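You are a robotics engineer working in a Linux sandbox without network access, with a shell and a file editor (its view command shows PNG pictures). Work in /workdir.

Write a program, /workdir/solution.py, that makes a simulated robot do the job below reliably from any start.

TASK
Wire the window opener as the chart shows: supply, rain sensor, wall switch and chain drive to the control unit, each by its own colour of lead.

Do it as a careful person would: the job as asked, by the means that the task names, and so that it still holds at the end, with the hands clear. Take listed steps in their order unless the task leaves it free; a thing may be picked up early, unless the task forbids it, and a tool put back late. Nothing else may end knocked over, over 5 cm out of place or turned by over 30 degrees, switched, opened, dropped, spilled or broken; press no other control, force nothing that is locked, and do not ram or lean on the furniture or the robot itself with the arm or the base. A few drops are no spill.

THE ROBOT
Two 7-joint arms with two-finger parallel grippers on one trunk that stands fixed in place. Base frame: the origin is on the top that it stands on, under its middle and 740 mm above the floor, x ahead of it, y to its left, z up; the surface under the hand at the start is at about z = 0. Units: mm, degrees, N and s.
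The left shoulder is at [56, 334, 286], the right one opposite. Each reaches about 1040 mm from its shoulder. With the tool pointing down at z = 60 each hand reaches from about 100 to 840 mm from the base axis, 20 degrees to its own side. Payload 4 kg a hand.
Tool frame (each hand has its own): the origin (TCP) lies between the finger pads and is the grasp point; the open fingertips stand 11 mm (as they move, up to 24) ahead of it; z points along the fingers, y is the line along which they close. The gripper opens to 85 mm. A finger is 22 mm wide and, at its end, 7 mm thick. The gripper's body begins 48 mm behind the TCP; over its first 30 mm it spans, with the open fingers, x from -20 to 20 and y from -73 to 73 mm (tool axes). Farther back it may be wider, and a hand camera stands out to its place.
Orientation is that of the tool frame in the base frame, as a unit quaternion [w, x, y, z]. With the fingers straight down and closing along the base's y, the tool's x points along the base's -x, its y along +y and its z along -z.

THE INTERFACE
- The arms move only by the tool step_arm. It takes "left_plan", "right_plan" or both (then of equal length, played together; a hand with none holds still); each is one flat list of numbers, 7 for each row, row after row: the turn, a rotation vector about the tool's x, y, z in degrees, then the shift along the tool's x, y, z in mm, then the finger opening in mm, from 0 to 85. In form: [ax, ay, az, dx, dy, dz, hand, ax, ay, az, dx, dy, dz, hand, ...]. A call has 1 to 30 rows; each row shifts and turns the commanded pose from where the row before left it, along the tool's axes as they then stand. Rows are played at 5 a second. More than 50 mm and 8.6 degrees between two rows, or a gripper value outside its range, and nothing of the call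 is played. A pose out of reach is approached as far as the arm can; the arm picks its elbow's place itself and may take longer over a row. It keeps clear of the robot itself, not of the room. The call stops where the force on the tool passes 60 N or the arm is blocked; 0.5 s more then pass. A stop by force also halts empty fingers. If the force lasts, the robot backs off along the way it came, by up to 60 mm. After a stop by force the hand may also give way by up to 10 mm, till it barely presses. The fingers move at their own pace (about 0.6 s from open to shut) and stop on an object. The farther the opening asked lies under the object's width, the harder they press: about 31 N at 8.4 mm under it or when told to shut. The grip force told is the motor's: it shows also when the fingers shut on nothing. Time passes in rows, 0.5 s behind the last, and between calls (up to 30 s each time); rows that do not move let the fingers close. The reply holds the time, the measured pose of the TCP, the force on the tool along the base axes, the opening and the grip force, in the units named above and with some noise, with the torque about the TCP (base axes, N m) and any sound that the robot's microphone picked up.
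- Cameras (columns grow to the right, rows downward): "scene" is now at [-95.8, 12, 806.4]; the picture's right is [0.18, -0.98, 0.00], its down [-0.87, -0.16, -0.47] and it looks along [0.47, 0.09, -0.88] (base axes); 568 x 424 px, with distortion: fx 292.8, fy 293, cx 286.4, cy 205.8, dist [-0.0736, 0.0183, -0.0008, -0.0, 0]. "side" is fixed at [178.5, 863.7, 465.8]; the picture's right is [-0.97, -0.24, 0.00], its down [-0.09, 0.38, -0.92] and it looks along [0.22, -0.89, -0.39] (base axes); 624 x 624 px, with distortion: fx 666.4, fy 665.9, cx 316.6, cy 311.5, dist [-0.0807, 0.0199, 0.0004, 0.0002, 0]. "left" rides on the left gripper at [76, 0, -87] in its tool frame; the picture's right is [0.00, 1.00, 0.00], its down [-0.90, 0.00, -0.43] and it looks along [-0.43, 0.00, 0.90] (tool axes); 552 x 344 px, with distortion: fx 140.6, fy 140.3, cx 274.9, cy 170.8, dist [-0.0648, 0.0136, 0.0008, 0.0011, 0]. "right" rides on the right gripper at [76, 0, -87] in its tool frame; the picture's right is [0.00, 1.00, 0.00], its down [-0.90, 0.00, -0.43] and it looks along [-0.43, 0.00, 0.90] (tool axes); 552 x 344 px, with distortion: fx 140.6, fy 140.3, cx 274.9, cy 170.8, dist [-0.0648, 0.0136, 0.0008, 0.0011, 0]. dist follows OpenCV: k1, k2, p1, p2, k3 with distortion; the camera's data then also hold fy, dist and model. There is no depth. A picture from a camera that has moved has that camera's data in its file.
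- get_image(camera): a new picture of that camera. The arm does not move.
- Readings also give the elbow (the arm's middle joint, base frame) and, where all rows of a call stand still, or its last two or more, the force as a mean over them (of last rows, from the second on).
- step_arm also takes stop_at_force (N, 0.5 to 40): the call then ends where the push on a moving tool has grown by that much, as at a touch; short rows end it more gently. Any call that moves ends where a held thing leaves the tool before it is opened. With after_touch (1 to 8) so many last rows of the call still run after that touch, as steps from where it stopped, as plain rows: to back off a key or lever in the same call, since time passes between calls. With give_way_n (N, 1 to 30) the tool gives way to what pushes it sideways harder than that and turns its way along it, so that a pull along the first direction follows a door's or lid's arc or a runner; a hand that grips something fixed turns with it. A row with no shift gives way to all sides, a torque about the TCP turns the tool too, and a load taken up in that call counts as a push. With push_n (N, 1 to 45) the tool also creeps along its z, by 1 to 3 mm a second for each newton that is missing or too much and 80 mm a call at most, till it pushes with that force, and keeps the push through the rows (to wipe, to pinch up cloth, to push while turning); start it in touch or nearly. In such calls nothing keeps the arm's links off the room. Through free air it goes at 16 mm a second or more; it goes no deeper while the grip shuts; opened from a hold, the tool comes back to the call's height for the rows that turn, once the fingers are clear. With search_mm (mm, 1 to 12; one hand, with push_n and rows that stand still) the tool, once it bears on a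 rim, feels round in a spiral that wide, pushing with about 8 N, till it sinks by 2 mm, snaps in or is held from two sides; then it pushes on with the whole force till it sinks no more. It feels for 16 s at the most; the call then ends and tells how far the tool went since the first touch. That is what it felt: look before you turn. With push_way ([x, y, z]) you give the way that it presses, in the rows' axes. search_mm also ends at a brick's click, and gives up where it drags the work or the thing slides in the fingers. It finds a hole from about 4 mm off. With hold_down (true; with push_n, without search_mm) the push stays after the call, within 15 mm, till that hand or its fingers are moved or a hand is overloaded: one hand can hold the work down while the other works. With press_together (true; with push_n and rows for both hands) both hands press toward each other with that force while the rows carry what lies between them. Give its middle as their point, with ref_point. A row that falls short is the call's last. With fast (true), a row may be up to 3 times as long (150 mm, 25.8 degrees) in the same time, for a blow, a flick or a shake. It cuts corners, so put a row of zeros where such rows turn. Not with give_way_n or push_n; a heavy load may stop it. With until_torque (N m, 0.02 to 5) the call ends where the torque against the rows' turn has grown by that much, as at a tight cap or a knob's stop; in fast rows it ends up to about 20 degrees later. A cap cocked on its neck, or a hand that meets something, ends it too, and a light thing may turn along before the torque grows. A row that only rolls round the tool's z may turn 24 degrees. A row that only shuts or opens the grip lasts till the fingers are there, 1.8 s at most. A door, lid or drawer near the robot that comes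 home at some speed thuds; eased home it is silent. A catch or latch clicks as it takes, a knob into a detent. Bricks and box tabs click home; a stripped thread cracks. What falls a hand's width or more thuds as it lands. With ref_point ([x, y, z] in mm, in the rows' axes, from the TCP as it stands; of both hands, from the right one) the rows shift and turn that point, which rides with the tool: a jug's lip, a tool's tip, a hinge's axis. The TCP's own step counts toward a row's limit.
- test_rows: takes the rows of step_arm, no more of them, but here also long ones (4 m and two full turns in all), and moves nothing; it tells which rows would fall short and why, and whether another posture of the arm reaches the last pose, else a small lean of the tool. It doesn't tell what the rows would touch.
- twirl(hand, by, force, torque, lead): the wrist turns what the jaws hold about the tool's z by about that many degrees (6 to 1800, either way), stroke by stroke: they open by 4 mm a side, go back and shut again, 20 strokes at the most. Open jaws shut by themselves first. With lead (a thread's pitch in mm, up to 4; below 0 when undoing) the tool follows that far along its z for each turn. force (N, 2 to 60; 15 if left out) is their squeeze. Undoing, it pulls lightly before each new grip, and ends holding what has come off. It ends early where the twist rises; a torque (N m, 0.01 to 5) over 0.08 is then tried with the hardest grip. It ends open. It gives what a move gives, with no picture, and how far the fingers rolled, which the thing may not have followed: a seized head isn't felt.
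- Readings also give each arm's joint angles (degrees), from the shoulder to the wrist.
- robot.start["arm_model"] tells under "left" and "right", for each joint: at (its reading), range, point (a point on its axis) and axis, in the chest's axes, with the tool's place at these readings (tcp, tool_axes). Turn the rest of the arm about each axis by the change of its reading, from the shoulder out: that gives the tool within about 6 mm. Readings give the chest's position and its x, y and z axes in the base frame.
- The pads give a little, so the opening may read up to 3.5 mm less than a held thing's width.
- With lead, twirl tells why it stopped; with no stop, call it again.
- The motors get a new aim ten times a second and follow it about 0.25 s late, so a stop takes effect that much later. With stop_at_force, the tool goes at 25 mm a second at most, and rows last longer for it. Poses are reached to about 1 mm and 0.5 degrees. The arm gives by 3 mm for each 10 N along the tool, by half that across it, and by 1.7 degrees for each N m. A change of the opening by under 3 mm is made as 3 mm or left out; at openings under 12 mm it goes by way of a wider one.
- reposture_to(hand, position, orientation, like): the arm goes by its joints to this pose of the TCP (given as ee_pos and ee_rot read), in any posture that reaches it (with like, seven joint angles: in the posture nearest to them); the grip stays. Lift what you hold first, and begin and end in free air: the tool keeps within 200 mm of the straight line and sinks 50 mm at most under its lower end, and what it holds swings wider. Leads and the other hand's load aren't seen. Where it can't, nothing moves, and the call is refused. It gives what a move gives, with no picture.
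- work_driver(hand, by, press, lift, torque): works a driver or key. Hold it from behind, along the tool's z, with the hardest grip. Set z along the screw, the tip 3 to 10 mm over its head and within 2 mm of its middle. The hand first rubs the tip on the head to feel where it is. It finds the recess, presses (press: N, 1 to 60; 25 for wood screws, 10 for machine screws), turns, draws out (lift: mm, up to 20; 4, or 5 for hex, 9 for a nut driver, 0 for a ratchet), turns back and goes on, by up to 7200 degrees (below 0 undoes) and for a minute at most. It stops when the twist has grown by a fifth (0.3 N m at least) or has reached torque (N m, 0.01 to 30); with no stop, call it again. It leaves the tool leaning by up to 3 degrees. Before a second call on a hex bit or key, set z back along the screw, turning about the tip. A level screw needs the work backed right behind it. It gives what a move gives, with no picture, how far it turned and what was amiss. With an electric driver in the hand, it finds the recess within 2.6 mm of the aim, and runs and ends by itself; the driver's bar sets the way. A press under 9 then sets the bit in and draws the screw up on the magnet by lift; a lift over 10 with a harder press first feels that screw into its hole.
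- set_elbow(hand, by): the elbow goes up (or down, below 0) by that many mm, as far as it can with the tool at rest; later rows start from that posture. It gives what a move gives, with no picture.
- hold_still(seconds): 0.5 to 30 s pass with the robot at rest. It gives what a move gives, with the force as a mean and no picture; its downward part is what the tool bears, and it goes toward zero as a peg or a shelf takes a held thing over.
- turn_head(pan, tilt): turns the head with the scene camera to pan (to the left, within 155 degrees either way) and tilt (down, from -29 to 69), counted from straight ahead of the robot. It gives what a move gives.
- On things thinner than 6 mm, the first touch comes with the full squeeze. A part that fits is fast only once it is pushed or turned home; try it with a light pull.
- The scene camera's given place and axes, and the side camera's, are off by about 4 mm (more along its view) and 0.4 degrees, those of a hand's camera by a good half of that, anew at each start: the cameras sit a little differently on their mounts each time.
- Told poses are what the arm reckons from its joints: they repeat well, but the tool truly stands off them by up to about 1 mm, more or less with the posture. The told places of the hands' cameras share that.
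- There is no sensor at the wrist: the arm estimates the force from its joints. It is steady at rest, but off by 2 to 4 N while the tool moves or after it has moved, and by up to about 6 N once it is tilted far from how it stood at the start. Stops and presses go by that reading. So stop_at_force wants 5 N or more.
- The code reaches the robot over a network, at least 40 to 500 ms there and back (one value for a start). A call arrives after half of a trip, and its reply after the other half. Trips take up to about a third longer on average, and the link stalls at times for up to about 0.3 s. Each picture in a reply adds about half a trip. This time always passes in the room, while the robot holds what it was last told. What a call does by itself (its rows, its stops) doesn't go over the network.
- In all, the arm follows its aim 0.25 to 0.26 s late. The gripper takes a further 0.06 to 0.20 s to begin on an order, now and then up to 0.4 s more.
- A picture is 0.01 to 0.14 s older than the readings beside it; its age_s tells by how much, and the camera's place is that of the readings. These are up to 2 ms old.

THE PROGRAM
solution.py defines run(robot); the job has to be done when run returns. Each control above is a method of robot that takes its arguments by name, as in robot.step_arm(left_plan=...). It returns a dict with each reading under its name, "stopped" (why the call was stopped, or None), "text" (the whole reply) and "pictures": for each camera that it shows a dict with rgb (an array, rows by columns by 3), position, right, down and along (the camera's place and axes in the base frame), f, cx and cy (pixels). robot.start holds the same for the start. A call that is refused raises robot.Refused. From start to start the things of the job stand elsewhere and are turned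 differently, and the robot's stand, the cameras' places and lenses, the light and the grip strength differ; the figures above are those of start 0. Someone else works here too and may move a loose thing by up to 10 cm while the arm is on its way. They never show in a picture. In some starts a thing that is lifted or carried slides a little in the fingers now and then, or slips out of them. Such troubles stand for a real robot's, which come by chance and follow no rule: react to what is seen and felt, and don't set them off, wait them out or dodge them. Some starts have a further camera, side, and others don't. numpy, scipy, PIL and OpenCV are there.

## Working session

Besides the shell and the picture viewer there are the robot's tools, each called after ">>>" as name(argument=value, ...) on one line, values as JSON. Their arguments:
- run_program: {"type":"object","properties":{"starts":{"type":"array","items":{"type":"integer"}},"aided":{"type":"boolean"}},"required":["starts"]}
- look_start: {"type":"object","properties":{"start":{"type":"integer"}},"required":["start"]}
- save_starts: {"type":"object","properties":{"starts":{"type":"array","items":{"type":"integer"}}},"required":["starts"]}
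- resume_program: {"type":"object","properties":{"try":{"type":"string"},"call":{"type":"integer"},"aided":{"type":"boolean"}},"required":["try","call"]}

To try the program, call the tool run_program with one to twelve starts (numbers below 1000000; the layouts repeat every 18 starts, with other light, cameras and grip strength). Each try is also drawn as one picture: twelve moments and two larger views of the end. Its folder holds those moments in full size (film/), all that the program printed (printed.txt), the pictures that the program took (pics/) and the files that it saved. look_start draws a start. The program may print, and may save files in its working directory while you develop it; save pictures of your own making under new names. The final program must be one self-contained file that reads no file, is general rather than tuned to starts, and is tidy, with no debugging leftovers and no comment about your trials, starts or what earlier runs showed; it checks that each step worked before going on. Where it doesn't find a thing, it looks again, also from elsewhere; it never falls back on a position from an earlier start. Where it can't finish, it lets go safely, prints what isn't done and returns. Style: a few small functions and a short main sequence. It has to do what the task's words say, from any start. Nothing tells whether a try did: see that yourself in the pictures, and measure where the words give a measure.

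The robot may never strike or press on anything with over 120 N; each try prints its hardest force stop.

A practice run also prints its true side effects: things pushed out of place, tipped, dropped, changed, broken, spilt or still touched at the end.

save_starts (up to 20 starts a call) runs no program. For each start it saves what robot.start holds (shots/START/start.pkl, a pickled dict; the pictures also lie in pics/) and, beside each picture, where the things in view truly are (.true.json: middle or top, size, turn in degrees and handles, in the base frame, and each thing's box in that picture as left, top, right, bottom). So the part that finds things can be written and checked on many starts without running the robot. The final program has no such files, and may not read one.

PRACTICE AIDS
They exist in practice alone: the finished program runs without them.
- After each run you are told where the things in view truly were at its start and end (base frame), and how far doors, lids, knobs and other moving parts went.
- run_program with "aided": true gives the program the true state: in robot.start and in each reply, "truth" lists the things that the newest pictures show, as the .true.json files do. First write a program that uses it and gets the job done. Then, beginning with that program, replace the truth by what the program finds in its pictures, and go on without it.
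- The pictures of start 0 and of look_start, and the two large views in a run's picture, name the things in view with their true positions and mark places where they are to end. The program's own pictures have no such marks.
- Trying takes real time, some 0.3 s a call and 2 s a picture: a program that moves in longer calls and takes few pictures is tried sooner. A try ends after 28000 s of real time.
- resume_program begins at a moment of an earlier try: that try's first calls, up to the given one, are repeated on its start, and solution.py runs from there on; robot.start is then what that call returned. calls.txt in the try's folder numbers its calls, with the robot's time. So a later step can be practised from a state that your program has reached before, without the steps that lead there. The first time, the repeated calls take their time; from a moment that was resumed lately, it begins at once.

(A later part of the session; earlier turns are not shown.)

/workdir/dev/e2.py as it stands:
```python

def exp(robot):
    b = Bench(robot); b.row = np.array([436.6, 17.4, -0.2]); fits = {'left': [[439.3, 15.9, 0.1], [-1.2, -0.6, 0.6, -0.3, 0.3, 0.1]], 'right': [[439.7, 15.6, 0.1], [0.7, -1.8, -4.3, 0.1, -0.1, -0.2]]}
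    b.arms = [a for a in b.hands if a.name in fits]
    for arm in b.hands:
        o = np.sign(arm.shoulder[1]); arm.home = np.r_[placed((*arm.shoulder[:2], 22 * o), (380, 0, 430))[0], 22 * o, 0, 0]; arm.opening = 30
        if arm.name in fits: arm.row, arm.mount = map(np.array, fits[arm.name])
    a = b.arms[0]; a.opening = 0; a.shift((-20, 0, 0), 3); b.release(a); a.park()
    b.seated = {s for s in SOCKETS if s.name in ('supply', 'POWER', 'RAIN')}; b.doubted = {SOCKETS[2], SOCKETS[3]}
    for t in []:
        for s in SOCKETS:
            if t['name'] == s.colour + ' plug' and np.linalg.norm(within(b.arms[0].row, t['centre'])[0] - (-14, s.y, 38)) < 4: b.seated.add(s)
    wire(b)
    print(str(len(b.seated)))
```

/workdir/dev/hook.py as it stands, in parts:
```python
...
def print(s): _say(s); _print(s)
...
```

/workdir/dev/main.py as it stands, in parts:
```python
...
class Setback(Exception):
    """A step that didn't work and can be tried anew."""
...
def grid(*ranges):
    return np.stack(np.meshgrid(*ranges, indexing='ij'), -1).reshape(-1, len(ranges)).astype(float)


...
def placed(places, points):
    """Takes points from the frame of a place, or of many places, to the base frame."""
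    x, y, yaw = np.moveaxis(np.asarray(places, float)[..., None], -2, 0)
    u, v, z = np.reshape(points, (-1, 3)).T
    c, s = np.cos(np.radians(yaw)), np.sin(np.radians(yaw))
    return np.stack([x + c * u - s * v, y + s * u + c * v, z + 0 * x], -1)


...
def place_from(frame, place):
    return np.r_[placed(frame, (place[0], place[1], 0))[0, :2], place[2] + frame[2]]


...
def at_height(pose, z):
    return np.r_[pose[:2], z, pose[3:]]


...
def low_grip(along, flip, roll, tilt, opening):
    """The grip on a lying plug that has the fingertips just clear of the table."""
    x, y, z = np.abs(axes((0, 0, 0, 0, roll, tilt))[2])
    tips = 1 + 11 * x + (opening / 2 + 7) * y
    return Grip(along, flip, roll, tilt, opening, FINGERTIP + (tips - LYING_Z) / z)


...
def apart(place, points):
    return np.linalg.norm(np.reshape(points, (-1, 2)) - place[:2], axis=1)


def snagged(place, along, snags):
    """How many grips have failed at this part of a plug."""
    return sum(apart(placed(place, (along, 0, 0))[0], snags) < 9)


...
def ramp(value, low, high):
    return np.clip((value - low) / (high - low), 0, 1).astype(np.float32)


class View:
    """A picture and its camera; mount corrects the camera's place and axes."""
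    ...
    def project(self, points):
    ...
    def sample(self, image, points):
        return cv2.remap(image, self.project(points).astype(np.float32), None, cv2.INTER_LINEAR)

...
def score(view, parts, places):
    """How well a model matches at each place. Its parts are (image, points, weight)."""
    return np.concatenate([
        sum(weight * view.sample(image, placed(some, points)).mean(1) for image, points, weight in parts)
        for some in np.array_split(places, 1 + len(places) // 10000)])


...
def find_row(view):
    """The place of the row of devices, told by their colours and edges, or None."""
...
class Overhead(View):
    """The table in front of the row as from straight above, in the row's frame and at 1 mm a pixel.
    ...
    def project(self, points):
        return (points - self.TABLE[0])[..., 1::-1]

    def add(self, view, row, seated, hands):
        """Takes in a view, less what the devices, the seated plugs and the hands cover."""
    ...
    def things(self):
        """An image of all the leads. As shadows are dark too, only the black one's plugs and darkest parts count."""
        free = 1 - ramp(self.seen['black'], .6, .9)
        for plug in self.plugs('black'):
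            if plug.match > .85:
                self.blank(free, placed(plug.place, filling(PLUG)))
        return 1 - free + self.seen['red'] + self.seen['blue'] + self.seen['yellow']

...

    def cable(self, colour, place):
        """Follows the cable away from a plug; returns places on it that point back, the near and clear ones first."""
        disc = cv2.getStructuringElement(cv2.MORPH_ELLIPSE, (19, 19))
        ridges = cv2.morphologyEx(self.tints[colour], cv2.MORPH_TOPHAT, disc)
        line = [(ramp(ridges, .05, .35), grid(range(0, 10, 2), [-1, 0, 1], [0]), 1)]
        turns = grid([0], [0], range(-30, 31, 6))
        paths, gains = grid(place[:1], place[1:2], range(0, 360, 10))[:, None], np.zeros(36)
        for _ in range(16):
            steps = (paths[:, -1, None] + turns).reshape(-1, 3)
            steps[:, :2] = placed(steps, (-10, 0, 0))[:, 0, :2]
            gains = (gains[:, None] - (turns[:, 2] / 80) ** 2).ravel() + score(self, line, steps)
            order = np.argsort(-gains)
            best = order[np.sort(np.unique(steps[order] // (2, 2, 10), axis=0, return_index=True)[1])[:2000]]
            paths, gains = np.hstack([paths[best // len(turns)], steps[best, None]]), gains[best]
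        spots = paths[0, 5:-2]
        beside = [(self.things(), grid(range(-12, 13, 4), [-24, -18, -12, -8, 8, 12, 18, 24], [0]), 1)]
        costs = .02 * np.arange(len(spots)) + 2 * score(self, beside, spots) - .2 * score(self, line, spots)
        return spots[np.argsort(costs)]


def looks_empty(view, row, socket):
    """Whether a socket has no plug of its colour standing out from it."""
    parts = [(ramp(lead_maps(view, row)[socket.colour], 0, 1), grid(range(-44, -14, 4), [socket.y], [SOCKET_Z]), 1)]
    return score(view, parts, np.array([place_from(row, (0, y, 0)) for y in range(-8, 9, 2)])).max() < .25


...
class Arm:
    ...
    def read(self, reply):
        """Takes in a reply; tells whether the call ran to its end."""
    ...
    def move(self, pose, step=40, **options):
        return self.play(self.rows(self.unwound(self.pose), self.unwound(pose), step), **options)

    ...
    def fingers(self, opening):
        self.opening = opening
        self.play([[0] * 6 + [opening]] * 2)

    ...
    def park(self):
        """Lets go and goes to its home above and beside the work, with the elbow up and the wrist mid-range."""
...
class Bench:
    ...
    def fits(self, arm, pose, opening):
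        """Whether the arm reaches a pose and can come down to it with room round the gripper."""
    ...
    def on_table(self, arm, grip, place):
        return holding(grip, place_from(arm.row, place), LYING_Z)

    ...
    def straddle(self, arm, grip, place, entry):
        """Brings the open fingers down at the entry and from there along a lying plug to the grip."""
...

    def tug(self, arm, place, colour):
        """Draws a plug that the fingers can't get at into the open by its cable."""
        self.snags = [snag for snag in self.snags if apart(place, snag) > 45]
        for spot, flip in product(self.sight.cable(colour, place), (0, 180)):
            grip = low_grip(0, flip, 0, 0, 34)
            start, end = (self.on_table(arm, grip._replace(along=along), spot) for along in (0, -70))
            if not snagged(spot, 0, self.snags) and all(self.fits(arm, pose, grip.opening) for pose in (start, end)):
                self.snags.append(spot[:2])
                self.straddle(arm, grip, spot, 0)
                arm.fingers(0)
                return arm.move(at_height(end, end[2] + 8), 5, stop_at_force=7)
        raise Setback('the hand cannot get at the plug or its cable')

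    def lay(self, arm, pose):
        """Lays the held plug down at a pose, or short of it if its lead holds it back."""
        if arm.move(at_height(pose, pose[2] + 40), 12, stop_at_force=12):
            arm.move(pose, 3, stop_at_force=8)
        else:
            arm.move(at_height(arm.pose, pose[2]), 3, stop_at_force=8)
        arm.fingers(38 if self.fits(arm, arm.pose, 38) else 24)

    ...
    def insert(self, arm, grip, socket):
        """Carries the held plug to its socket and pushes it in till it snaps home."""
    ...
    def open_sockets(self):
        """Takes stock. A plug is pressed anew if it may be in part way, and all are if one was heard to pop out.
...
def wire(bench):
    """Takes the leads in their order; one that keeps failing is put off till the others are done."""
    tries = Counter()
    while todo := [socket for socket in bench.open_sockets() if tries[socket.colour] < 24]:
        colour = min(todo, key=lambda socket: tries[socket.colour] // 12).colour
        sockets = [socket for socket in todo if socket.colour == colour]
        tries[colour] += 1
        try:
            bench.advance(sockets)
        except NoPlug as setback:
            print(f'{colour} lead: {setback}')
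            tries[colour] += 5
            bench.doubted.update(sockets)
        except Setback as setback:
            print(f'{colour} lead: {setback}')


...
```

View /workdir/runs/037_start302/film.png

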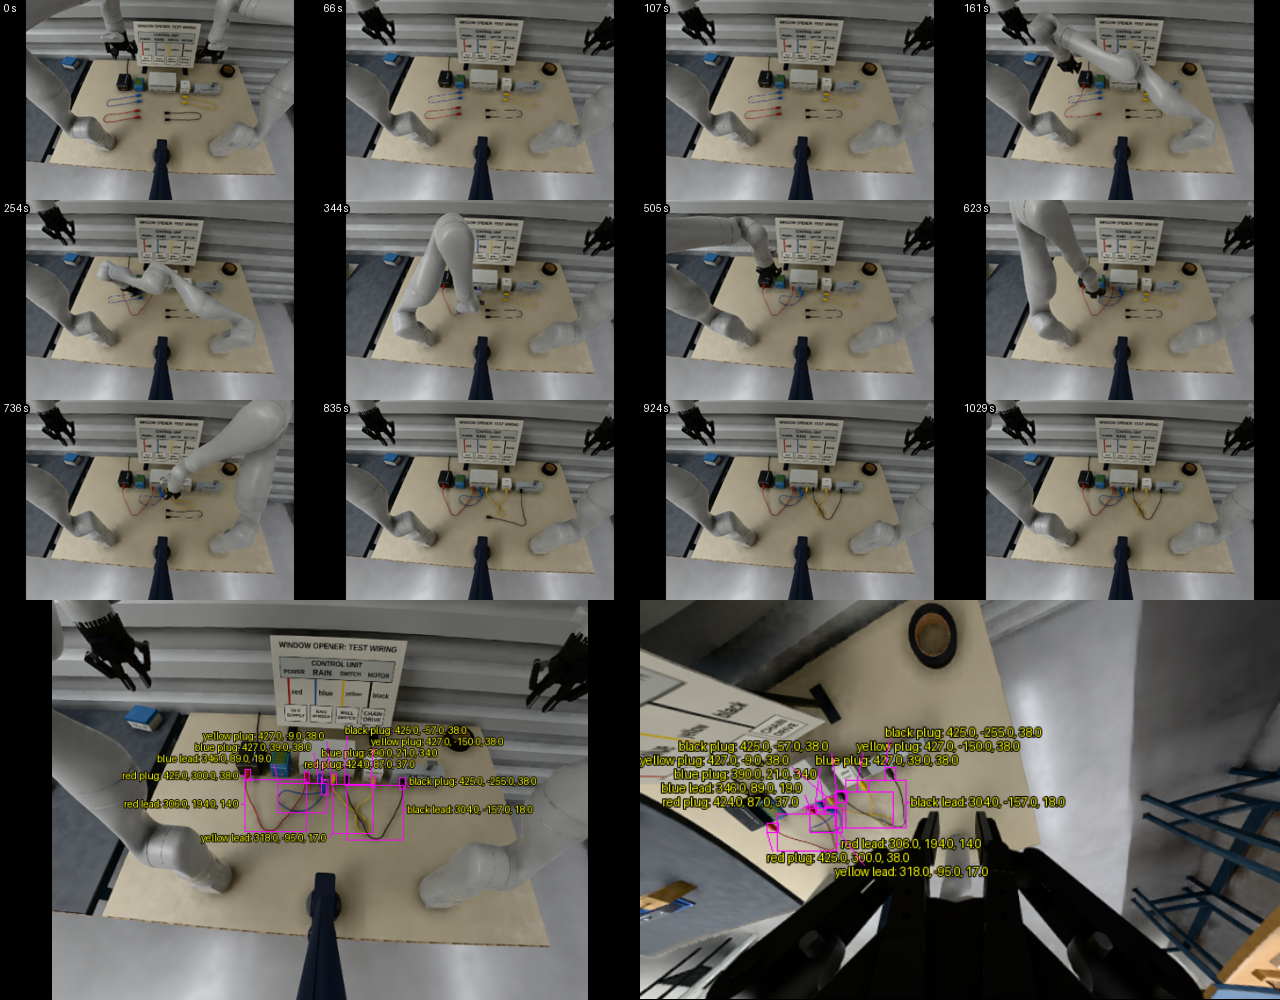

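```bash
cd /workdir && md5sum solution.py dev/main_v12.py && ls runs/037_start302 && cat runs/037_start302/printed.txt && ls runs/037_start302/pics | tr '\n' ' ' && sed -n 1,200p runs/037_start302/calls.txt | cut -c1-170
```

```text
f71462119f491f3441589e36326ee5d9  solution.py
f71462119f491f3441589e36326ee5d9  dev/main_v12.py
calls.txt
film
film.png
pics
printed.txt
solution.py
blue lead: the fingers came down on something
blue lead: the plug is not where it was seen
blue lead: no loose plug was found
blue lead: the plug is not where it was seen
blue lead: no loose plug was found
blue lead: the plug is not where it was seen
blue lead: no loose plug was found
not done: the blue lead is not plugged into rain sensor
000_left.json 000_left.png 000_right.json 000_right.png 000_scene.json 000_scene.png 000_side.json 000_side.png 010_scene.json 010_scene.png 015_left.json 015_left.png 018_left.json 018_left.png 021_left.json 021_left.png 025_left.json 025_left.png 028_left.json 028_left.png 032_left.json 032_left.png 042_right.json 042_right.png 045_right.json 045_right.png 049_right.json 049_right.png 053_right.json 053_right.png 056_right.json 056_right.png 060_right.json 060_right.png 066_scene.json 066_scene.png 070_right.json 070_right.png 097_scene.json 097_scene.png 100_right.json 100_right.png 130_scene.json 130_scene.png 133_right.json 133_right.png 158_scene.json 158_scene.png 161_left.json 161_left.png 175_scene.json 175_scene.png 178_left.json 178_left.png 199_scene.json 199_scene.png 202_left.json 202_left.png 205_left.json 205_left.png 208_left.json 208_left.png 212_scene.json 212_scene.png 215_left.json 215_left.png 218_left.json 218_left.png 221_left.json 221_left.png 224_left.json 224_left.png 227_left.json 227_left.png 231_left.json 231_left.png 234_left.json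 234_left.png 237_left.json 237_left.png 240_left.json 240_left.png 247_right.json 247_right.png 250_right.json 250_right.png 253_right.json 253_right.png 256_right.json 256_right.png 259_right.json 259_right.png 262_right.json 262_right.png 265_right.json 265_right.png 269_right.json 269_right.png 285_scene.json 285_scene.png 288_left.json 288_left.png 291_left.json 291_left.png 294_left.json 294_left.png 297_scene.json 297_scene.png 300_left.json 300_left.png 303_left.json 303_left.png 306_left.json 306_left.png 309_left.json 309_left.png 312_left.json 312_left.png 315_left.json 315_left.png 319_left.json 319_left.png 322_left.json 322_left.png 325_left.json 325_left.png 330_right.json 330_right.png 333_right.json 333_right.png 336_right.json 336_right.png 339_right.json 339_right.png 343_right.json 343_right.png 346_right.json 346_right.png 349_right.json 349_right.png 352_right.json 352_right.png 367_scene.json 367_scene.png 370_left.json 370_left.png 394_scene.json 394_scene.png 397_right.json 397_right.png 400_right.json 400_right.png 403_right.json 403_right.png 432_scene.json 432_scene.png 435_right.json 435_right.png 459_scene.json 459_scene.png 462_right.json 462_right.png 487_scene.json 487_scene.png 490_left.json 490_left.png 493_left.json 493_left.png 496_left.json 496_left.png 499_scene.json 499_scene.png 502_left.json 502_left.png 505_left.json 505_left.png 508_left.json 508_left.png 511_left.json 511_left.png 514_left.json 514_left.png 517_left.json 517_left.png 520_left.json 520_left.png 523_left.json 523_left.png 526_left.json 526_left.png 531_right.json 531_right.png 535_right.json 535_right.png 538_right.json 538_right.png 541_right.json 541_right.png 544_right.json 544_right.png 547_right.json 547_right.png 550_right.json 550_right.png 553_right.json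 553_right.png 569_scene.json 569_scene.png 1 1.7 s step_arm
2 4.7 s step_arm
3 14.3 s reposture_to
4 15.5 s step_arm
5 18.2 s step_arm
6 28.5 s reposture_to
7 29.6 s turn_head
8 29.7 s get_image
9 33.4 s step_arm
10 34.4 s step_arm
11 35.2 s step_arm
12 35.3 s get_image
13 36.8 s step_arm
14 37.5 s step_arm
15 37.6 s get_image
16 39.1 s step_arm
17 39.9 s step_arm
18 40.0 s get_image
19 45.3 s step_arm
20 46.1 s step_arm
21 46.2 s get_image
22 47.6 s step_arm
23 48.4 s step_arm
24 48.5 s get_image
25 50.0 s step_arm
26 50.8 s step_arm
27 50.9 s get_image
28 58.8 s step_arm
29 62.4 s step_arm
30 66.4 s reposture_to
31 70.6 s step_arm
32 71.6 s step_arm
33 72.4 s step_arm
34 72.5 s get_image
35 73.9 s step_arm
36 74.7 s step_arm
37 74.8 s get_image
38 76.4 s step_arm
39 77.2 s step_arm
40 77.3 s get_image
41 82.5 s step_arm
42 83.3 s step_arm
43 83.4 s get_image
44 84.9 s step_arm
45 85.7 s step_arm
46 85.8 s get_image
47 87.2 s step_arm
48 88.0 s step_arm
49 88.1 s get_image
50 96.0 s step_arm
51 100.4 s step_arm
52 106.7 s reposture_to
53 106.7 s get_image
54 112.7 s step_arm
55 114.3 s step_arm
56 114.4 s get_image
57 116.3 s step_arm
58 117.1 s step_arm
59 118.5 s step_arm
60 119.2 s step_arm
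61 124.1 s step_arm
62 125.5 s step_arm
63 128.2 s step_arm
64 135.1 s step_arm
65 136.3 s step_arm
66 137.8 s step_arm
67 138.7 s step_arm
68 142.9 s step_arm
69 144.5 s step_arm
70 146.1 s step_arm
71 147.7 s step_arm
72 149.1 s step_arm
73 150.7 s step_arm
74 152.8 s step_arm
75 161.0 s step_arm
76 166.6 s step_arm
77 166.7 s get_image
78 173.3 s step_arm
79 174.8 s step_arm
80 174.9 s get_image
81 179.2 s step_arm
82 180.0 s step_arm
83 180.8 s step_arm
84 181.6 s step_arm
85 183.0 s step_arm
86 183.8 s step_arm
87 188.4 s step_arm
88 189.8 s step_arm
89 192.6 s step_arm
90 200.2 s step_arm
91 201.3 s step_arm
92 202.8 s step_arm
93 203.6 s step_arm
94 207.8 s step_arm
95 209.5 s step_arm
96 211.1 s step_arm
97 212.7 s step_arm
98 214.2 s step_arm
99 215.9 s step_arm
100 217.5 s step_arm
101 219.5 s step_arm
102 227.8 s step_arm
103 234.2 s step_arm
104 237.0 s reposture_to
105 237.1 s get_image
106 241.6 s step_arm
107 242.5 s step_arm
108 242.5 s get_image
109 246.2 s step_arm
110 247.0 s step_arm
111 248.4 s step_arm
112 249.2 s step_arm
113 254.0 s step_arm
114 255.2 s step_arm
115 258.0 s step_arm
116 265.2 s step_arm
117 266.4 s step_arm
118 267.8 s step_arm
119 268.6 s step_arm
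120 269.4 s step_arm
121 270.2 s step_arm
122 275.4 s step_arm
123 277.0 s step_arm
124 278.6 s step_arm
125 280.0 s step_arm
126 281.6 s step_arm
127 283.6 s step_arm
128 291.9 s step_arm
129 295.5 s step_arm
130 295.6 s get_image
131 299.6 s step_arm
132 300.3 s step_arm
133 300.4 s get_image
134 302.2 s step_arm
135 303.0 s step_arm
136 303.8 s step_arm
137 304.6 s step_arm
138 306.0 s step_arm
139 306.8 s step_arm
140 307.6 s step_arm
141 308.4 s step_arm
142 311.8 s step_arm
143 312.6 s step_arm
144 321.3 s step_arm
145 324.4 s step_arm
146 324.5 s get_image
147 329.0 s step_arm
148 330.6 s step_arm
149 330.8 s get_image
150 333.1 s step_arm
151 333.9 s step_arm
152 334.7 s step_arm
153 335.5 s step_arm
154 336.9 s step_arm
155 337.7 s step_arm
156 338.5 s step_arm
157 339.3 s step_arm
158 344.1 s step_arm
159 348.1 s step_arm
160 353.9 s step_arm
161 355.9 s step_arm
162 358.8 s step_arm
163 361.7 s step_arm
164 365.1 s step_arm
165 366.5 s step_arm
166 376.1 s step_arm
167 379.3 s step_arm
168 379.4 s get_image
169 384.5 s step_arm
170 385.3 s step_arm
171 385.4 s get_image
172 387.5 s step_arm
173 388.3 s step_arm
174 388.4 s get_image
175 390.9 s step_arm
176 391.7 s step_arm
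177 391.8 s get_image
178 396.9 s step_arm
179 401.4 s step_arm
180 401.5 s get_image
181 407.7 s step_arm
182 408.5 s step_arm
183 408.6 s get_image
184 411.1 s step_arm
185 412.7 s step_arm
186 412.8 s get_image
187 414.7 s step_arm
188 415.5 s step_arm
189 415.6 s get_image
190 417.4 s step_arm
191 418.2 s step_arm
192 418.3 s get_image
193 420.1 s step_arm
194 421.0 s step_arm
195 421.1 s get_image
196 425.4 s step_arm
197 426.2 s step_arm
198 426.3 s get_image
199 428.9 s step_arm
200 430.4 s step_arm
```

```bash
cd /workdir && cat > tmp/z302.py <<'E'
import cv2, numpy as np
d='runs/037_start302/pics/'
ims=[]
for n in ['097','130','158','175','199','212','285','569']:
    im=cv2.imread(d+n+'_scene.png')[150:260,190:350]
    im=cv2.resize(im,None,fx=3,fy=3,interpolation=cv2.INTER_CUBIC)
    cv2.putText(im,n,(5,20),0,.7,(0,255,255),2)
    ims.append(im)
for n in ['161_left','178_left','202_left','205_left']:
    im=cv2.imread(d+n+'.png')[60:225,156:396]
    im=cv2.resize(im,(480,330),interpolation=cv2.INTER_CUBIC)
    cv2.putText(im,n,(5,20),0,.7,(0,255,255),2)
    ims.append(im)
cv2.imwrite('tmp/z302.png',np.vstack([np.hstack(ims[i:i+3]) for i in range(0,12,3)]))
E
python3 tmp/z302.py
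```

```text
(no output)
```

View /workdir/tmp/z302.png

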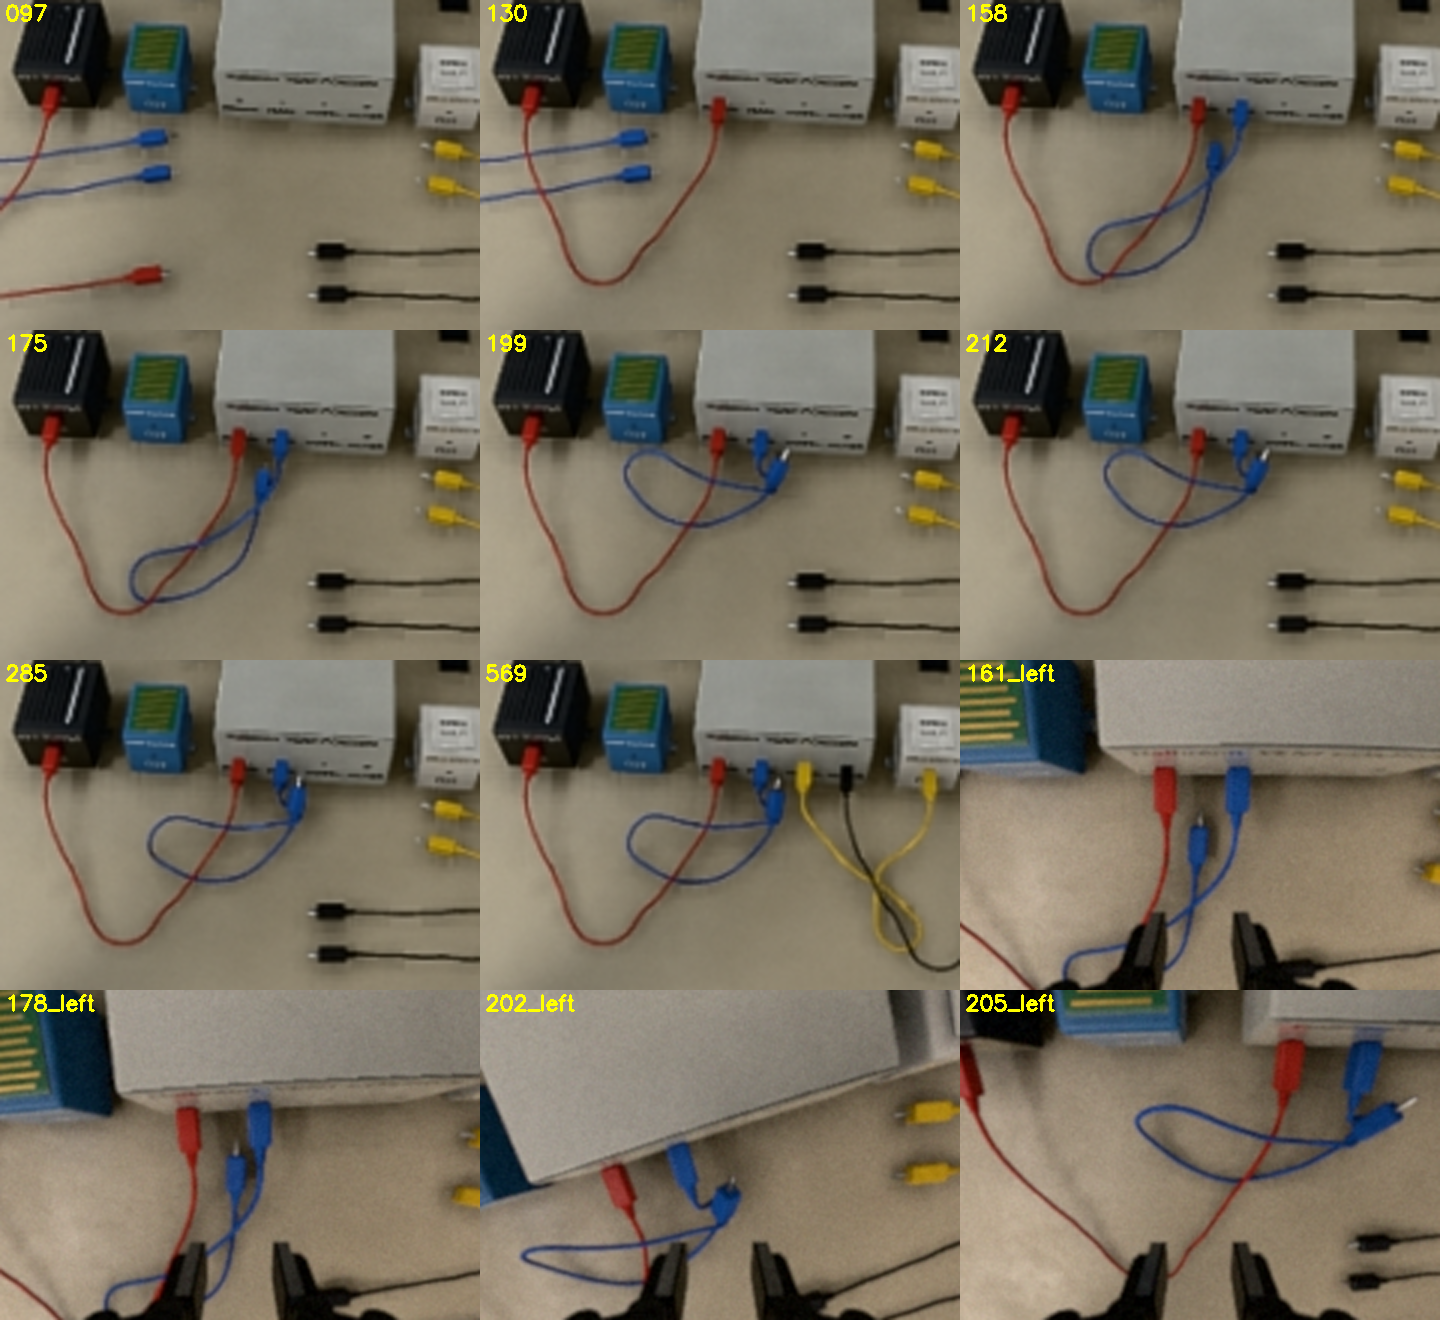

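```bash
cd /workdir/dev && cat mkres.py && echo ---- && cat exp.sh && echo ---- && cat build.sh && echo ---- && cat hook.py && ls -t e*.py | head -5 && ls ../runs | tail -25 | tr '\n' ' '
```

```text
"""mkres.py run: writes an experiment that goes on with that run's survey results (resume at a scene picture, aided)"""
import sys,re,os
L=open('/workdir/runs/'+sys.argv[1]+'/log.txt').read().split('\n')
fits={}; hand=None
for l in L:
    m=re.match(r'\d+ t0 get_i (left|right)',l)
    if m: hand=m.group(1)
    if l.startswith('# fit_s'): fits[hand]=[[float(x) for x in g.split()] for g in re.findall(r'\[([^\]]*)\]',l.split('->')[1])]
row=[[float(x) for x in re.findall(r'\[([^\]]*)\]',l)[-1].split()] for l in L if l.startswith('# find_row') and '[' in l][-1]
open('e2.py','w').write(f'''
def exp(robot):
    b = Bench(robot); b.row = np.array({row}); fits = {fits}
    b.arms = [a for a in b.hands if a.name in fits]
    for arm in b.hands:
        arm.home = arm.pose.copy(); arm.opening = 30
        if arm.name in fits: arm.row, arm.mount = map(np.array, fits[arm.name])
    for t in robot.start['truth']:
        for s in SOCKETS:
            if t['name'] == s.colour + ' plug' and np.linalg.norm(within(b.arms[0].row, t['centre'])[0] - (-14, s.y, 38)) < 4: b.seated.add(s)
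    wire(b)
    print(str(len(b.seated)))
''')
os.system('./exp.sh e2.py')
----
#!/bin/bash
cd /workdir/dev; (cat main.py; sed '/^_wire = wire/,$d' hook.py; cat $1; printf '\ndef run(robot):\n    try: exp(_Proxy(robot))\n    except Exception: print(_tb.format_exc()[-600:])\n') > ../solution.py
----
#!/bin/bash
cd /workdir/dev; cat main.py hook.py > ../solution.py; python3 -c "
import sys; sys.path.insert(0,'/workdir'); import solution"
----


# ======== practice-only logging
import traceback as _tb
np.set_printoptions(precision=1, suppress=True, linewidth=220)
_st = {'n': 0, 'truth': [], 'bench': None}
_print = print
def _say(s):
    with open('log.txt', 'a') as f: f.write(s + '\n')
def print(s): _say(s); _print(s)
def _fmt(v):
    if isinstance(v, Arm): return v.name
    if isinstance(v, Socket): return v.name
    if isinstance(v, Plug): return '%s q%.2f' % v
    if isinstance(v, Grip): return 'G(%g,%g,r%g,t%g,o%g,d%.1f)' % v
    if isinstance(v, (tuple, list)): return '(' + ','.join(_fmt(x) for x in v) + ')'
    if isinstance(v, dict): return '{' + ','.join(k + ':' + _fmt(x) for k, x in v.items()) + '}'
    if isinstance(v, np.ndarray): return str(v) if v.size < 10 else '.'
    if isinstance(v, (int, float, str, np.number, np.bool_)) or v is None: return str(v)
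    return '.'
def _trace(owner, name):
    f = getattr(owner, name) if owner else globals()[name]
    def g(*a, **k):
        out = f(*a, **k)
        if name == 'inspect': _say('# clutter ' + ' '.join(f'{al}:{out[1](al, 24):.0f}/{out[1](al, 21):.0f}' for al in (16, 8, 0, -4, -8, -16, -26, -38, -50)))
        if name == 'straddle': _say('# entry %s' % a[4])
        _say(' '.join(f'# {name} {_fmt(a[1:] if owner else a)} -> {_fmt(out)}'.split()).replace('[ ', '['))
        return out
    setattr(owner, name, g) if owner else globals().__setitem__(name, g)
for _n in ('plan', 'free_spot', 'inspect', 'pick', 'open_sockets', 'insert', 'scan', 'press', 'straddle', 'recheck', 'tug', 'press_from_behind'):
    if hasattr(Bench, _n): _trace(Bench, _n)
_trace(Overhead, 'plugs')
for _n in ('find_row', 'fit_sockets'):
    if _n in globals(): _trace(None, _n)
class _Proxy:
    def __init__(s, r): s._r = r; s.start = r.start; s.Refused = r.Refused
    def __getattr__(s, name):
        f = getattr(s._r, name)
        def g(**k):
            if _st['n'] > 620: raise SystemError('practice cap')
            r = f(**k); _st['n'] += 1
            h = k.get('hand') or next((x[:-5] for x in k if x.endswith('_plan')), None)
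            line = f"  {_st['n']} t{r.get('t', 0):.0f} {name[:5]}"
            if h:
                w, x, y, z = r[h + '_ee_rot']
                e = Rotation.from_matrix(Rotation.from_quat((x, y, z, w)).as_matrix() * (1, -1, -1)).as_euler('ZXY', degrees=True) * (1, 1, -1)
                line += f" {h[0]} n{len(k.get(h + '_plan', [])) // 7} {np.r_[r[h + '_ee_pos'], e]} F{np.array(r[h + '_ft_force']).round().astype(int)} g{r[h + '_finger_gap']}"
                if name != 'step_arm' or r[h + '_ee_pos'][2] > 400: line += f" j{np.array(r[h + '_joint angles']).round().astype(int)}"
                P = [t['centre'] for t in r.get('truth', []) if 'plug' in t['name']]
                if P and r[h + '_finger_gap'] < 22:
                    L = (np.array(P) - r[h + '_ee_pos']) @ Rotation.from_quat((x, y, z, w)).as_matrix()
                    line += ' in' + str(L[np.linalg.norm(L - (0, 0, 20), axis=1).argmin()])
                line += ' ' + ','.join(f'{a}' for a in k if not a.endswith('_plan') and a not in ('hand', 'position', 'orientation', 'like'))
                ex = [l for l in r['text'].split('\n') if not l.startswith(('left_', 'right_', 'chest', 'head', 't:', 'left joints', 'right joints'))]
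                if ex: line += ' ' + ' / '.join(l.split('; the commanded')[0].replace('the force on the tool changed by as much as was asked', 'force').replace(' hand)', ')') for l in ex)
            else:
                line += ' ' + str(k.get('camera', ''))
                if 'truth' in r and k.get('camera') == 'scene': line += ' ' + ' '.join(t['name'][:3] + str([round(c) for c in t['centre']]) for t in r['truth'] if 'plug' in t['name'])
            _say(' '.join(line.split()).replace('[ ', '['))
            return r
        return g
_wire = wire
def wire(b):
    for t in b.robot.start.get('truth', []) if b.robot.start['t'] > 5 else []:
        for s in SOCKETS:
            if t['name'] == s.colour + ' plug' and np.linalg.norm(within(b.arms[0].row, t['centre'])[0] - (-14, s.y, 38)) < 5: b.seated.add(s)
    _wire(b)
_run = run
def run(robot):
    try: _run(_Proxy(robot))
    except Exception: print(_tb.format_exc()[-600:])
e2.py
e3.py
e1.py
028_start90014 029_start207 029_start212 029_start54009 029_start72013 029_start90014 030_start54009 031_start90014 032_start54009 033_start90014 034_start90014 035_start90014 036_start90014 037_start300 037_start301 037_start302 037_start303 037_start304 037_start305 037_start306 037_start307 037_start308 037_start309 037_start310 037_start311 
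```

```bash
cd /workdir/dev && cat $(ls -t e*.py | head -1); echo ----; sed -n 200,270p ../runs/037_start302/calls.txt | tr '\n' ';'
```

```text
def exp(robot):
    b = Bench(robot); b.row = np.array([436.6, 17.4, -0.2]); fits = {'left': [[439.3, 15.9, 0.1], [-1.2, -0.6, 0.6, -0.3, 0.3, 0.1]], 'right': [[439.7, 15.6, 0.1], [0.7, -1.8, -4.3, 0.1, -0.1, -0.2]]}
    b.arms = [a for a in b.hands if a.name in fits]
    for arm in b.hands:
        o = np.sign(arm.shoulder[1]); arm.home = np.r_[placed((*arm.shoulder[:2], 22 * o), (380, 0, 430))[0], 22 * o, 0, 0]; arm.opening = 30
        if arm.name in fits: arm.row, arm.mount = map(np.array, fits[arm.name])
    a = b.arms[0]; a.opening = 0; a.shift((-20, 0, 0), 3); b.release(a); a.park()
    b.seated = {s for s in SOCKETS if s.name in ('supply', 'POWER', 'RAIN')}; b.doubted = {SOCKETS[2], SOCKETS[3]}
    for t in []:
        for s in SOCKETS:
            if t['name'] == s.colour + ' plug' and np.linalg.norm(within(b.arms[0].row, t['centre'])[0] - (-14, s.y, 38)) < 4: b.seated.add(s)
    wire(b)
    print(str(len(b.seated)))
----
200 430.4 s step_arm;201 430.5 s get_image;202 432.4 s step_arm;203 433.2 s step_arm;204 433.3 s get_image;205 435.3 s step_arm;206 436.1 s step_arm;207 436.2 s get_image;208 440.4 s step_arm;209 443.5 s step_arm;210 447.3 s reposture_to;211 449.8 s step_arm;212 450.6 s step_arm;213 450.7 s get_image;214 453.3 s step_arm;215 454.9 s step_arm;216 455.0 s get_image;217 457.6 s step_arm;218 459.2 s step_arm;219 459.3 s get_image;220 461.3 s step_arm;221 462.1 s step_arm;222 462.2 s get_image;223 465.2 s step_arm;224 466.0 s step_arm;225 466.1 s get_image;226 468.1 s step_arm;227 468.9 s step_arm;228 469.0 s get_image;229 470.9 s step_arm;230 471.7 s step_arm;231 471.8 s get_image;232 473.4 s step_arm;233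 474.3 s step_arm;234 474.3 s get_image;235 475.5 s step_arm;236 480.3 s step_arm;237 483.4 s step_arm;238 484.6 s step_arm;239 488.6 s step_arm;240 489.4 s step_arm;241 490.2 s step_arm;242 491.0 s step_arm;243 492.4 s step_arm;244 493.2 s step_arm;245 494.6 s step_arm;246 496.7 s step_arm;247 505.0 s step_arm;248 507.6 s step_arm;249 507.6 s get_image;250 513.2 s step_arm;251 514.8 s step_arm;252 514.9 s get_image;253 516.9 s step_arm;254 517.7 s step_arm;255 517.8 s get_image;256 520.4 s step_arm;257 521.2 s step_arm;258 521.3 s get_image;259 526.4 s step_arm;260 530.2 s step_arm;261 530.3 s get_image;262 536.4 s step_arm;263 538.0 s step_arm;264 538.0 s get_image;265 540.7 s step_arm;266 542.2 s step_arm;267 542.3 s get_image;268 544.1 s step_arm;269 544.9 s step_arm;270 545.0 s get_image;
```

```bash
cd /workdir/dev && python3 - <<'E'
s=open('main.py').read()
old=s[s.index("    def cable(self, colour, place):"):s.index("def looks_empty")]
new='''    def ridges(self, colour):
        """An image of a lead's thin parts."""
        disc = cv2.getStructuringElement(cv2.MORPH_ELLIPSE, (19, 19))
        return ramp(cv2.morphologyEx(self.tints[colour], cv2.MORPH_TOPHAT, disc), .05, .35)

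    def crowding(self, spots):
        """How much lies beside a cable at each of these places."""
        return score(self, [(self.things(), grid(range(-12, 13, 4), [-24, -18, -12, -8, 8, 12, 18, 24], [0]), 1)], spots)

    def cable(self, colour, place):
        """Follows the cable away from a plug; returns places on it that point back, the near and clear ones first."""
        line = [(self.ridges(colour), grid(range(0, 10, 2), [-1, 0, 1], [0]), 1)]
        turns = grid([0], [0], range(-30, 31, 6))
        paths, gains = grid(place[:1], place[1:2], range(0, 360, 10))[:, None], np.zeros(36)
        for _ in range(16):
            steps = (paths[:, -1, None] + turns).reshape(-1, 3)
            steps[:, :2] = placed(steps, (-10, 0, 0))[:, 0, :2]
            gains = (gains[:, None] - (turns[:, 2] / 80) ** 2).ravel() + score(self, line, steps)
            order = np.argsort(-gains)
            best = order[np.sort(np.unique(steps[order] // (2, 2, 10), axis=0, return_index=True)[1])[:2000]]
            paths, gains = np.hstack([paths[best // len(turns)], steps[best, None]]), gains[best]
        spots = paths[0, 5:-2]
        return spots[np.argsort(.02 * np.arange(len(spots)) + 2 * self.crowding(spots) - .2 * score(self, line, spots))]

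    def slack(self, colour):
        """Places anywhere on a lead's cable, those that are clear and far from the row first."""
        spots = grid(range(-270, -60, 3), range(-440, 440, 3), [0])
        spots = spots[self.sample(self.seen[colour], spots[:, None])[:, 0] > .25]
        if not len(spots):
            return spots
        spots = (spots[:, None] + grid([0], [0], range(-90, 90, 15))).reshape(-1, 3)
        match = score(self, [(self.ridges(colour), grid(range(-14, 15, 4), [-2, 0, 2], [0]), 1)], spots)
        order = np.argsort(.003 * spots[:, 0] + 2 * self.crowding(spots) - match)
        return spots[order[match[order] > .7]]


'''
s=s.replace(old,new)
old=s[s.index("    def tug(self, arm, place, colour):"):s.index("    def lay(self, arm, pose):")]
new='''    def haul(self, arms, pulls):
        """Grips a cable and draws it along, by the first of these (place, goal) pairs that a hand can get at."""
        for (spot, goal), arm, flip in product(pulls, arms, (0, 180)):
            grip = low_grip(0, flip, 0, 0, 34)
            start, end = (self.on_table(arm, grip, place) for place in (spot, goal))
            if not snagged(spot, 0, self.snags) and all(self.fits(arm, pose, grip.opening) for pose in (start, end)):
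                self.snags.append(spot[:2])
                try:
                    self.straddle(arm, grip, spot, 0)
                    arm.fingers(0)
                    return arm.move(at_height(end, end[2] + 8), 5, stop_at_force=7)
                finally:
                    arm.park()
        raise Setback('the hand cannot get at the plug or its cable')

    def tug(self, arm, place, colour):
        """Draws a plug that the fingers can't get at into the open by its cable."""
        self.snags = [snag for snag in self.snags if apart(place, snag) > 45]
        self.haul([arm], [(spot, place_from(spot, (-70, 0, 0))) for spot in self.sight.cable(colour, place)])

    def search(self, sockets):
        """Deals with a plug that doesn't show: it may stand in a socket, or hang on the cables before the row."""
        self.doubted.update(sockets)
        if set(sockets) <= set(self.open_sockets()):
            with suppress(Setback):
                self.haul(self.arms, [(spot, spot - (90, 0, 0)) for spot in self.sight.slack(sockets[0].colour)])

'''
s=s.replace(old,new)
s=s.replace('''            tries[colour] += 5
            bench.doubted.update(sockets)
''','''            tries[colour] += 3
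            bench.search(sockets)
''')
open('main.py','w').write(s)
E
awk 'length>120{print FILENAME": "FNR}' main.py
cat > t22.py <<'E'
import sys, json, glob, cv2, numpy as np, time
sys.path.insert(0,'/workdir/dev')
from main import *
from PIL import Image
def load(f):
    j=json.load(open(f[:-4]+'.json')); j['rgb']=np.array(Image.open(f).convert('RGB')); return j
ims=[]
for run,ns in (('037_start302',['199','285','569']),('037_start311',None),('037_start304',None),('037_start307',None),('028_start90014',None),('027_start205',None),('027_start200',None)):
    fs=sorted(glob.glob(f'/workdir/runs/{run}/pics/*_scene.png'))
    row=find_row(View(load(fs[1])))
    for f in ([x for x in fs if x.split('/')[-1][:3] in ns] if ns else [fs[-2]]):
        v=View(load(f)); o=Overhead(); o.add(v,row,set(),[])
        im=v.sample(v.rgb,placed(row,Overhead.TABLE).reshape(420,-1,3)).astype(np.uint8)[...,::-1].copy()
        out=[]
        for c in ('red','blue','yellow','black'):
            t=time.time(); sp=o.slack(c); out.append((c,len(sp),sp[:1].tolist(),round(time.time()-t,2)))
            if len(sp):
                p=o.project(placed(sp[0],[(-11,-17,0),(11,-17,0),(11,17,0),(-11,17,0)])).astype(int)
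                for a,b in((0,1),(2,3)): cv2.line(im,tuple(map(int,p[a])),tuple(map(int,p[b])),{'red':(0,0,255),'blue':(255,0,0),'yellow':(0,255,255),'black':(0,160,0)}[c],3)
        print(run,f[-13:],out)
        ims.append(cv2.resize(im[::-1,::-1][:320,80:880],None,fx=.62,fy=.62))
cv2.imwrite('/workdir/tmp/slack.png',np.vstack([np.hstack(ims[i:i+3]) for i in range(0,9,3)]))
E
python3 t22.py
```

```text
main.py: 397
037_start302 199_scene.png [('red', 0, [], 0.0), ('blue', 39, [[-96.0, 55.0, -60.0]], 0.06), ('yellow', 77, [[-84.0, -191.0, 75.0]], 0.06), ('black', 372, [[-210.0, -74.0, -90.0]], 0.06)]
037_start302 285_scene.png [('red', 10, [[-153.0, 232.0, 30.0]], 0.05), ('blue', 87, [[-66.0, 43.0, -75.0]], 0.05), ('yellow', 72, [[-84.0, -191.0, 75.0]], 0.06), ('black', 369, [[-210.0, -74.0, -90.0]], 0.06)]
037_start302 569_scene.png [('red', 0, [], 0.0), ('blue', 9, [[-66.0, 10.0, -15.0]], 0.05), ('yellow', 140, [[-177.0, -113.0, 15.0]], 0.05), ('black', 33, [[-171.0, -134.0, 30.0]], 0.05)]
037_start311 314_scene.png [('red', 44, [[-132.0, 103.0, -30.0]], 0.05), ('blue', 24, [[-153.0, 139.0, 15.0]], 0.06), ('yellow', 0, [], 0.0), ('black', 205, [[-264.0, -101.0, -75.0]], 0.06)]
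037_start304 274_scene.png [('red', 0, [], 0.0), ('blue', 8, [[-156.0, 121.0, 0.0]], 0.04), ('yellow', 191, [[-138.0, -170.0, 0.0]], 0.04), ('black', 53, [[-183.0, -77.0, -75.0]], 0.04)]
037_start307 282_scene.png [('red', 0, [], 0.0), ('blue', 179, [[-90.0, 199.0, 60.0]], 0.06), ('yellow', 15, [[-93.0, -215.0, -90.0]], 0.05), ('black', 821, [[-234.0, -341.0, -90.0]], 0.06)]
028_start90014 420_scene.png [('red', 39, [[-147.0, 253.0, 30.0]], 0.06), ('blue', 184, [[-117.0, 148.0, 0.0]], 0.06), ('yellow', 474, [[-195.0, -134.0, 60.0]], 0.05), ('black', 196, [[-216.0, -74.0, -90.0]], 0.05)]
027_start205 278_scene.png [('red', 0, [], 0.0), ('blue', 242, [[-159.0, 133.0, -30.0]], 0.06), ('yellow', 230, [[-183.0, -104.0, 0.0]], 0.06), ('black', 451, [[-231.0, -188.0, -60.0]], 0.06)]
027_start200 275_scene.png [('red', 0, [], 0.0), ('blue', 5, [[-120.0, 139.0, 15.0]], 0.06), ('yellow', 363, [[-225.0, -110.0, -60.0]], 0.06), ('black', 96, [[-180.0, -167.0, -75.0]], 0.06)]
```

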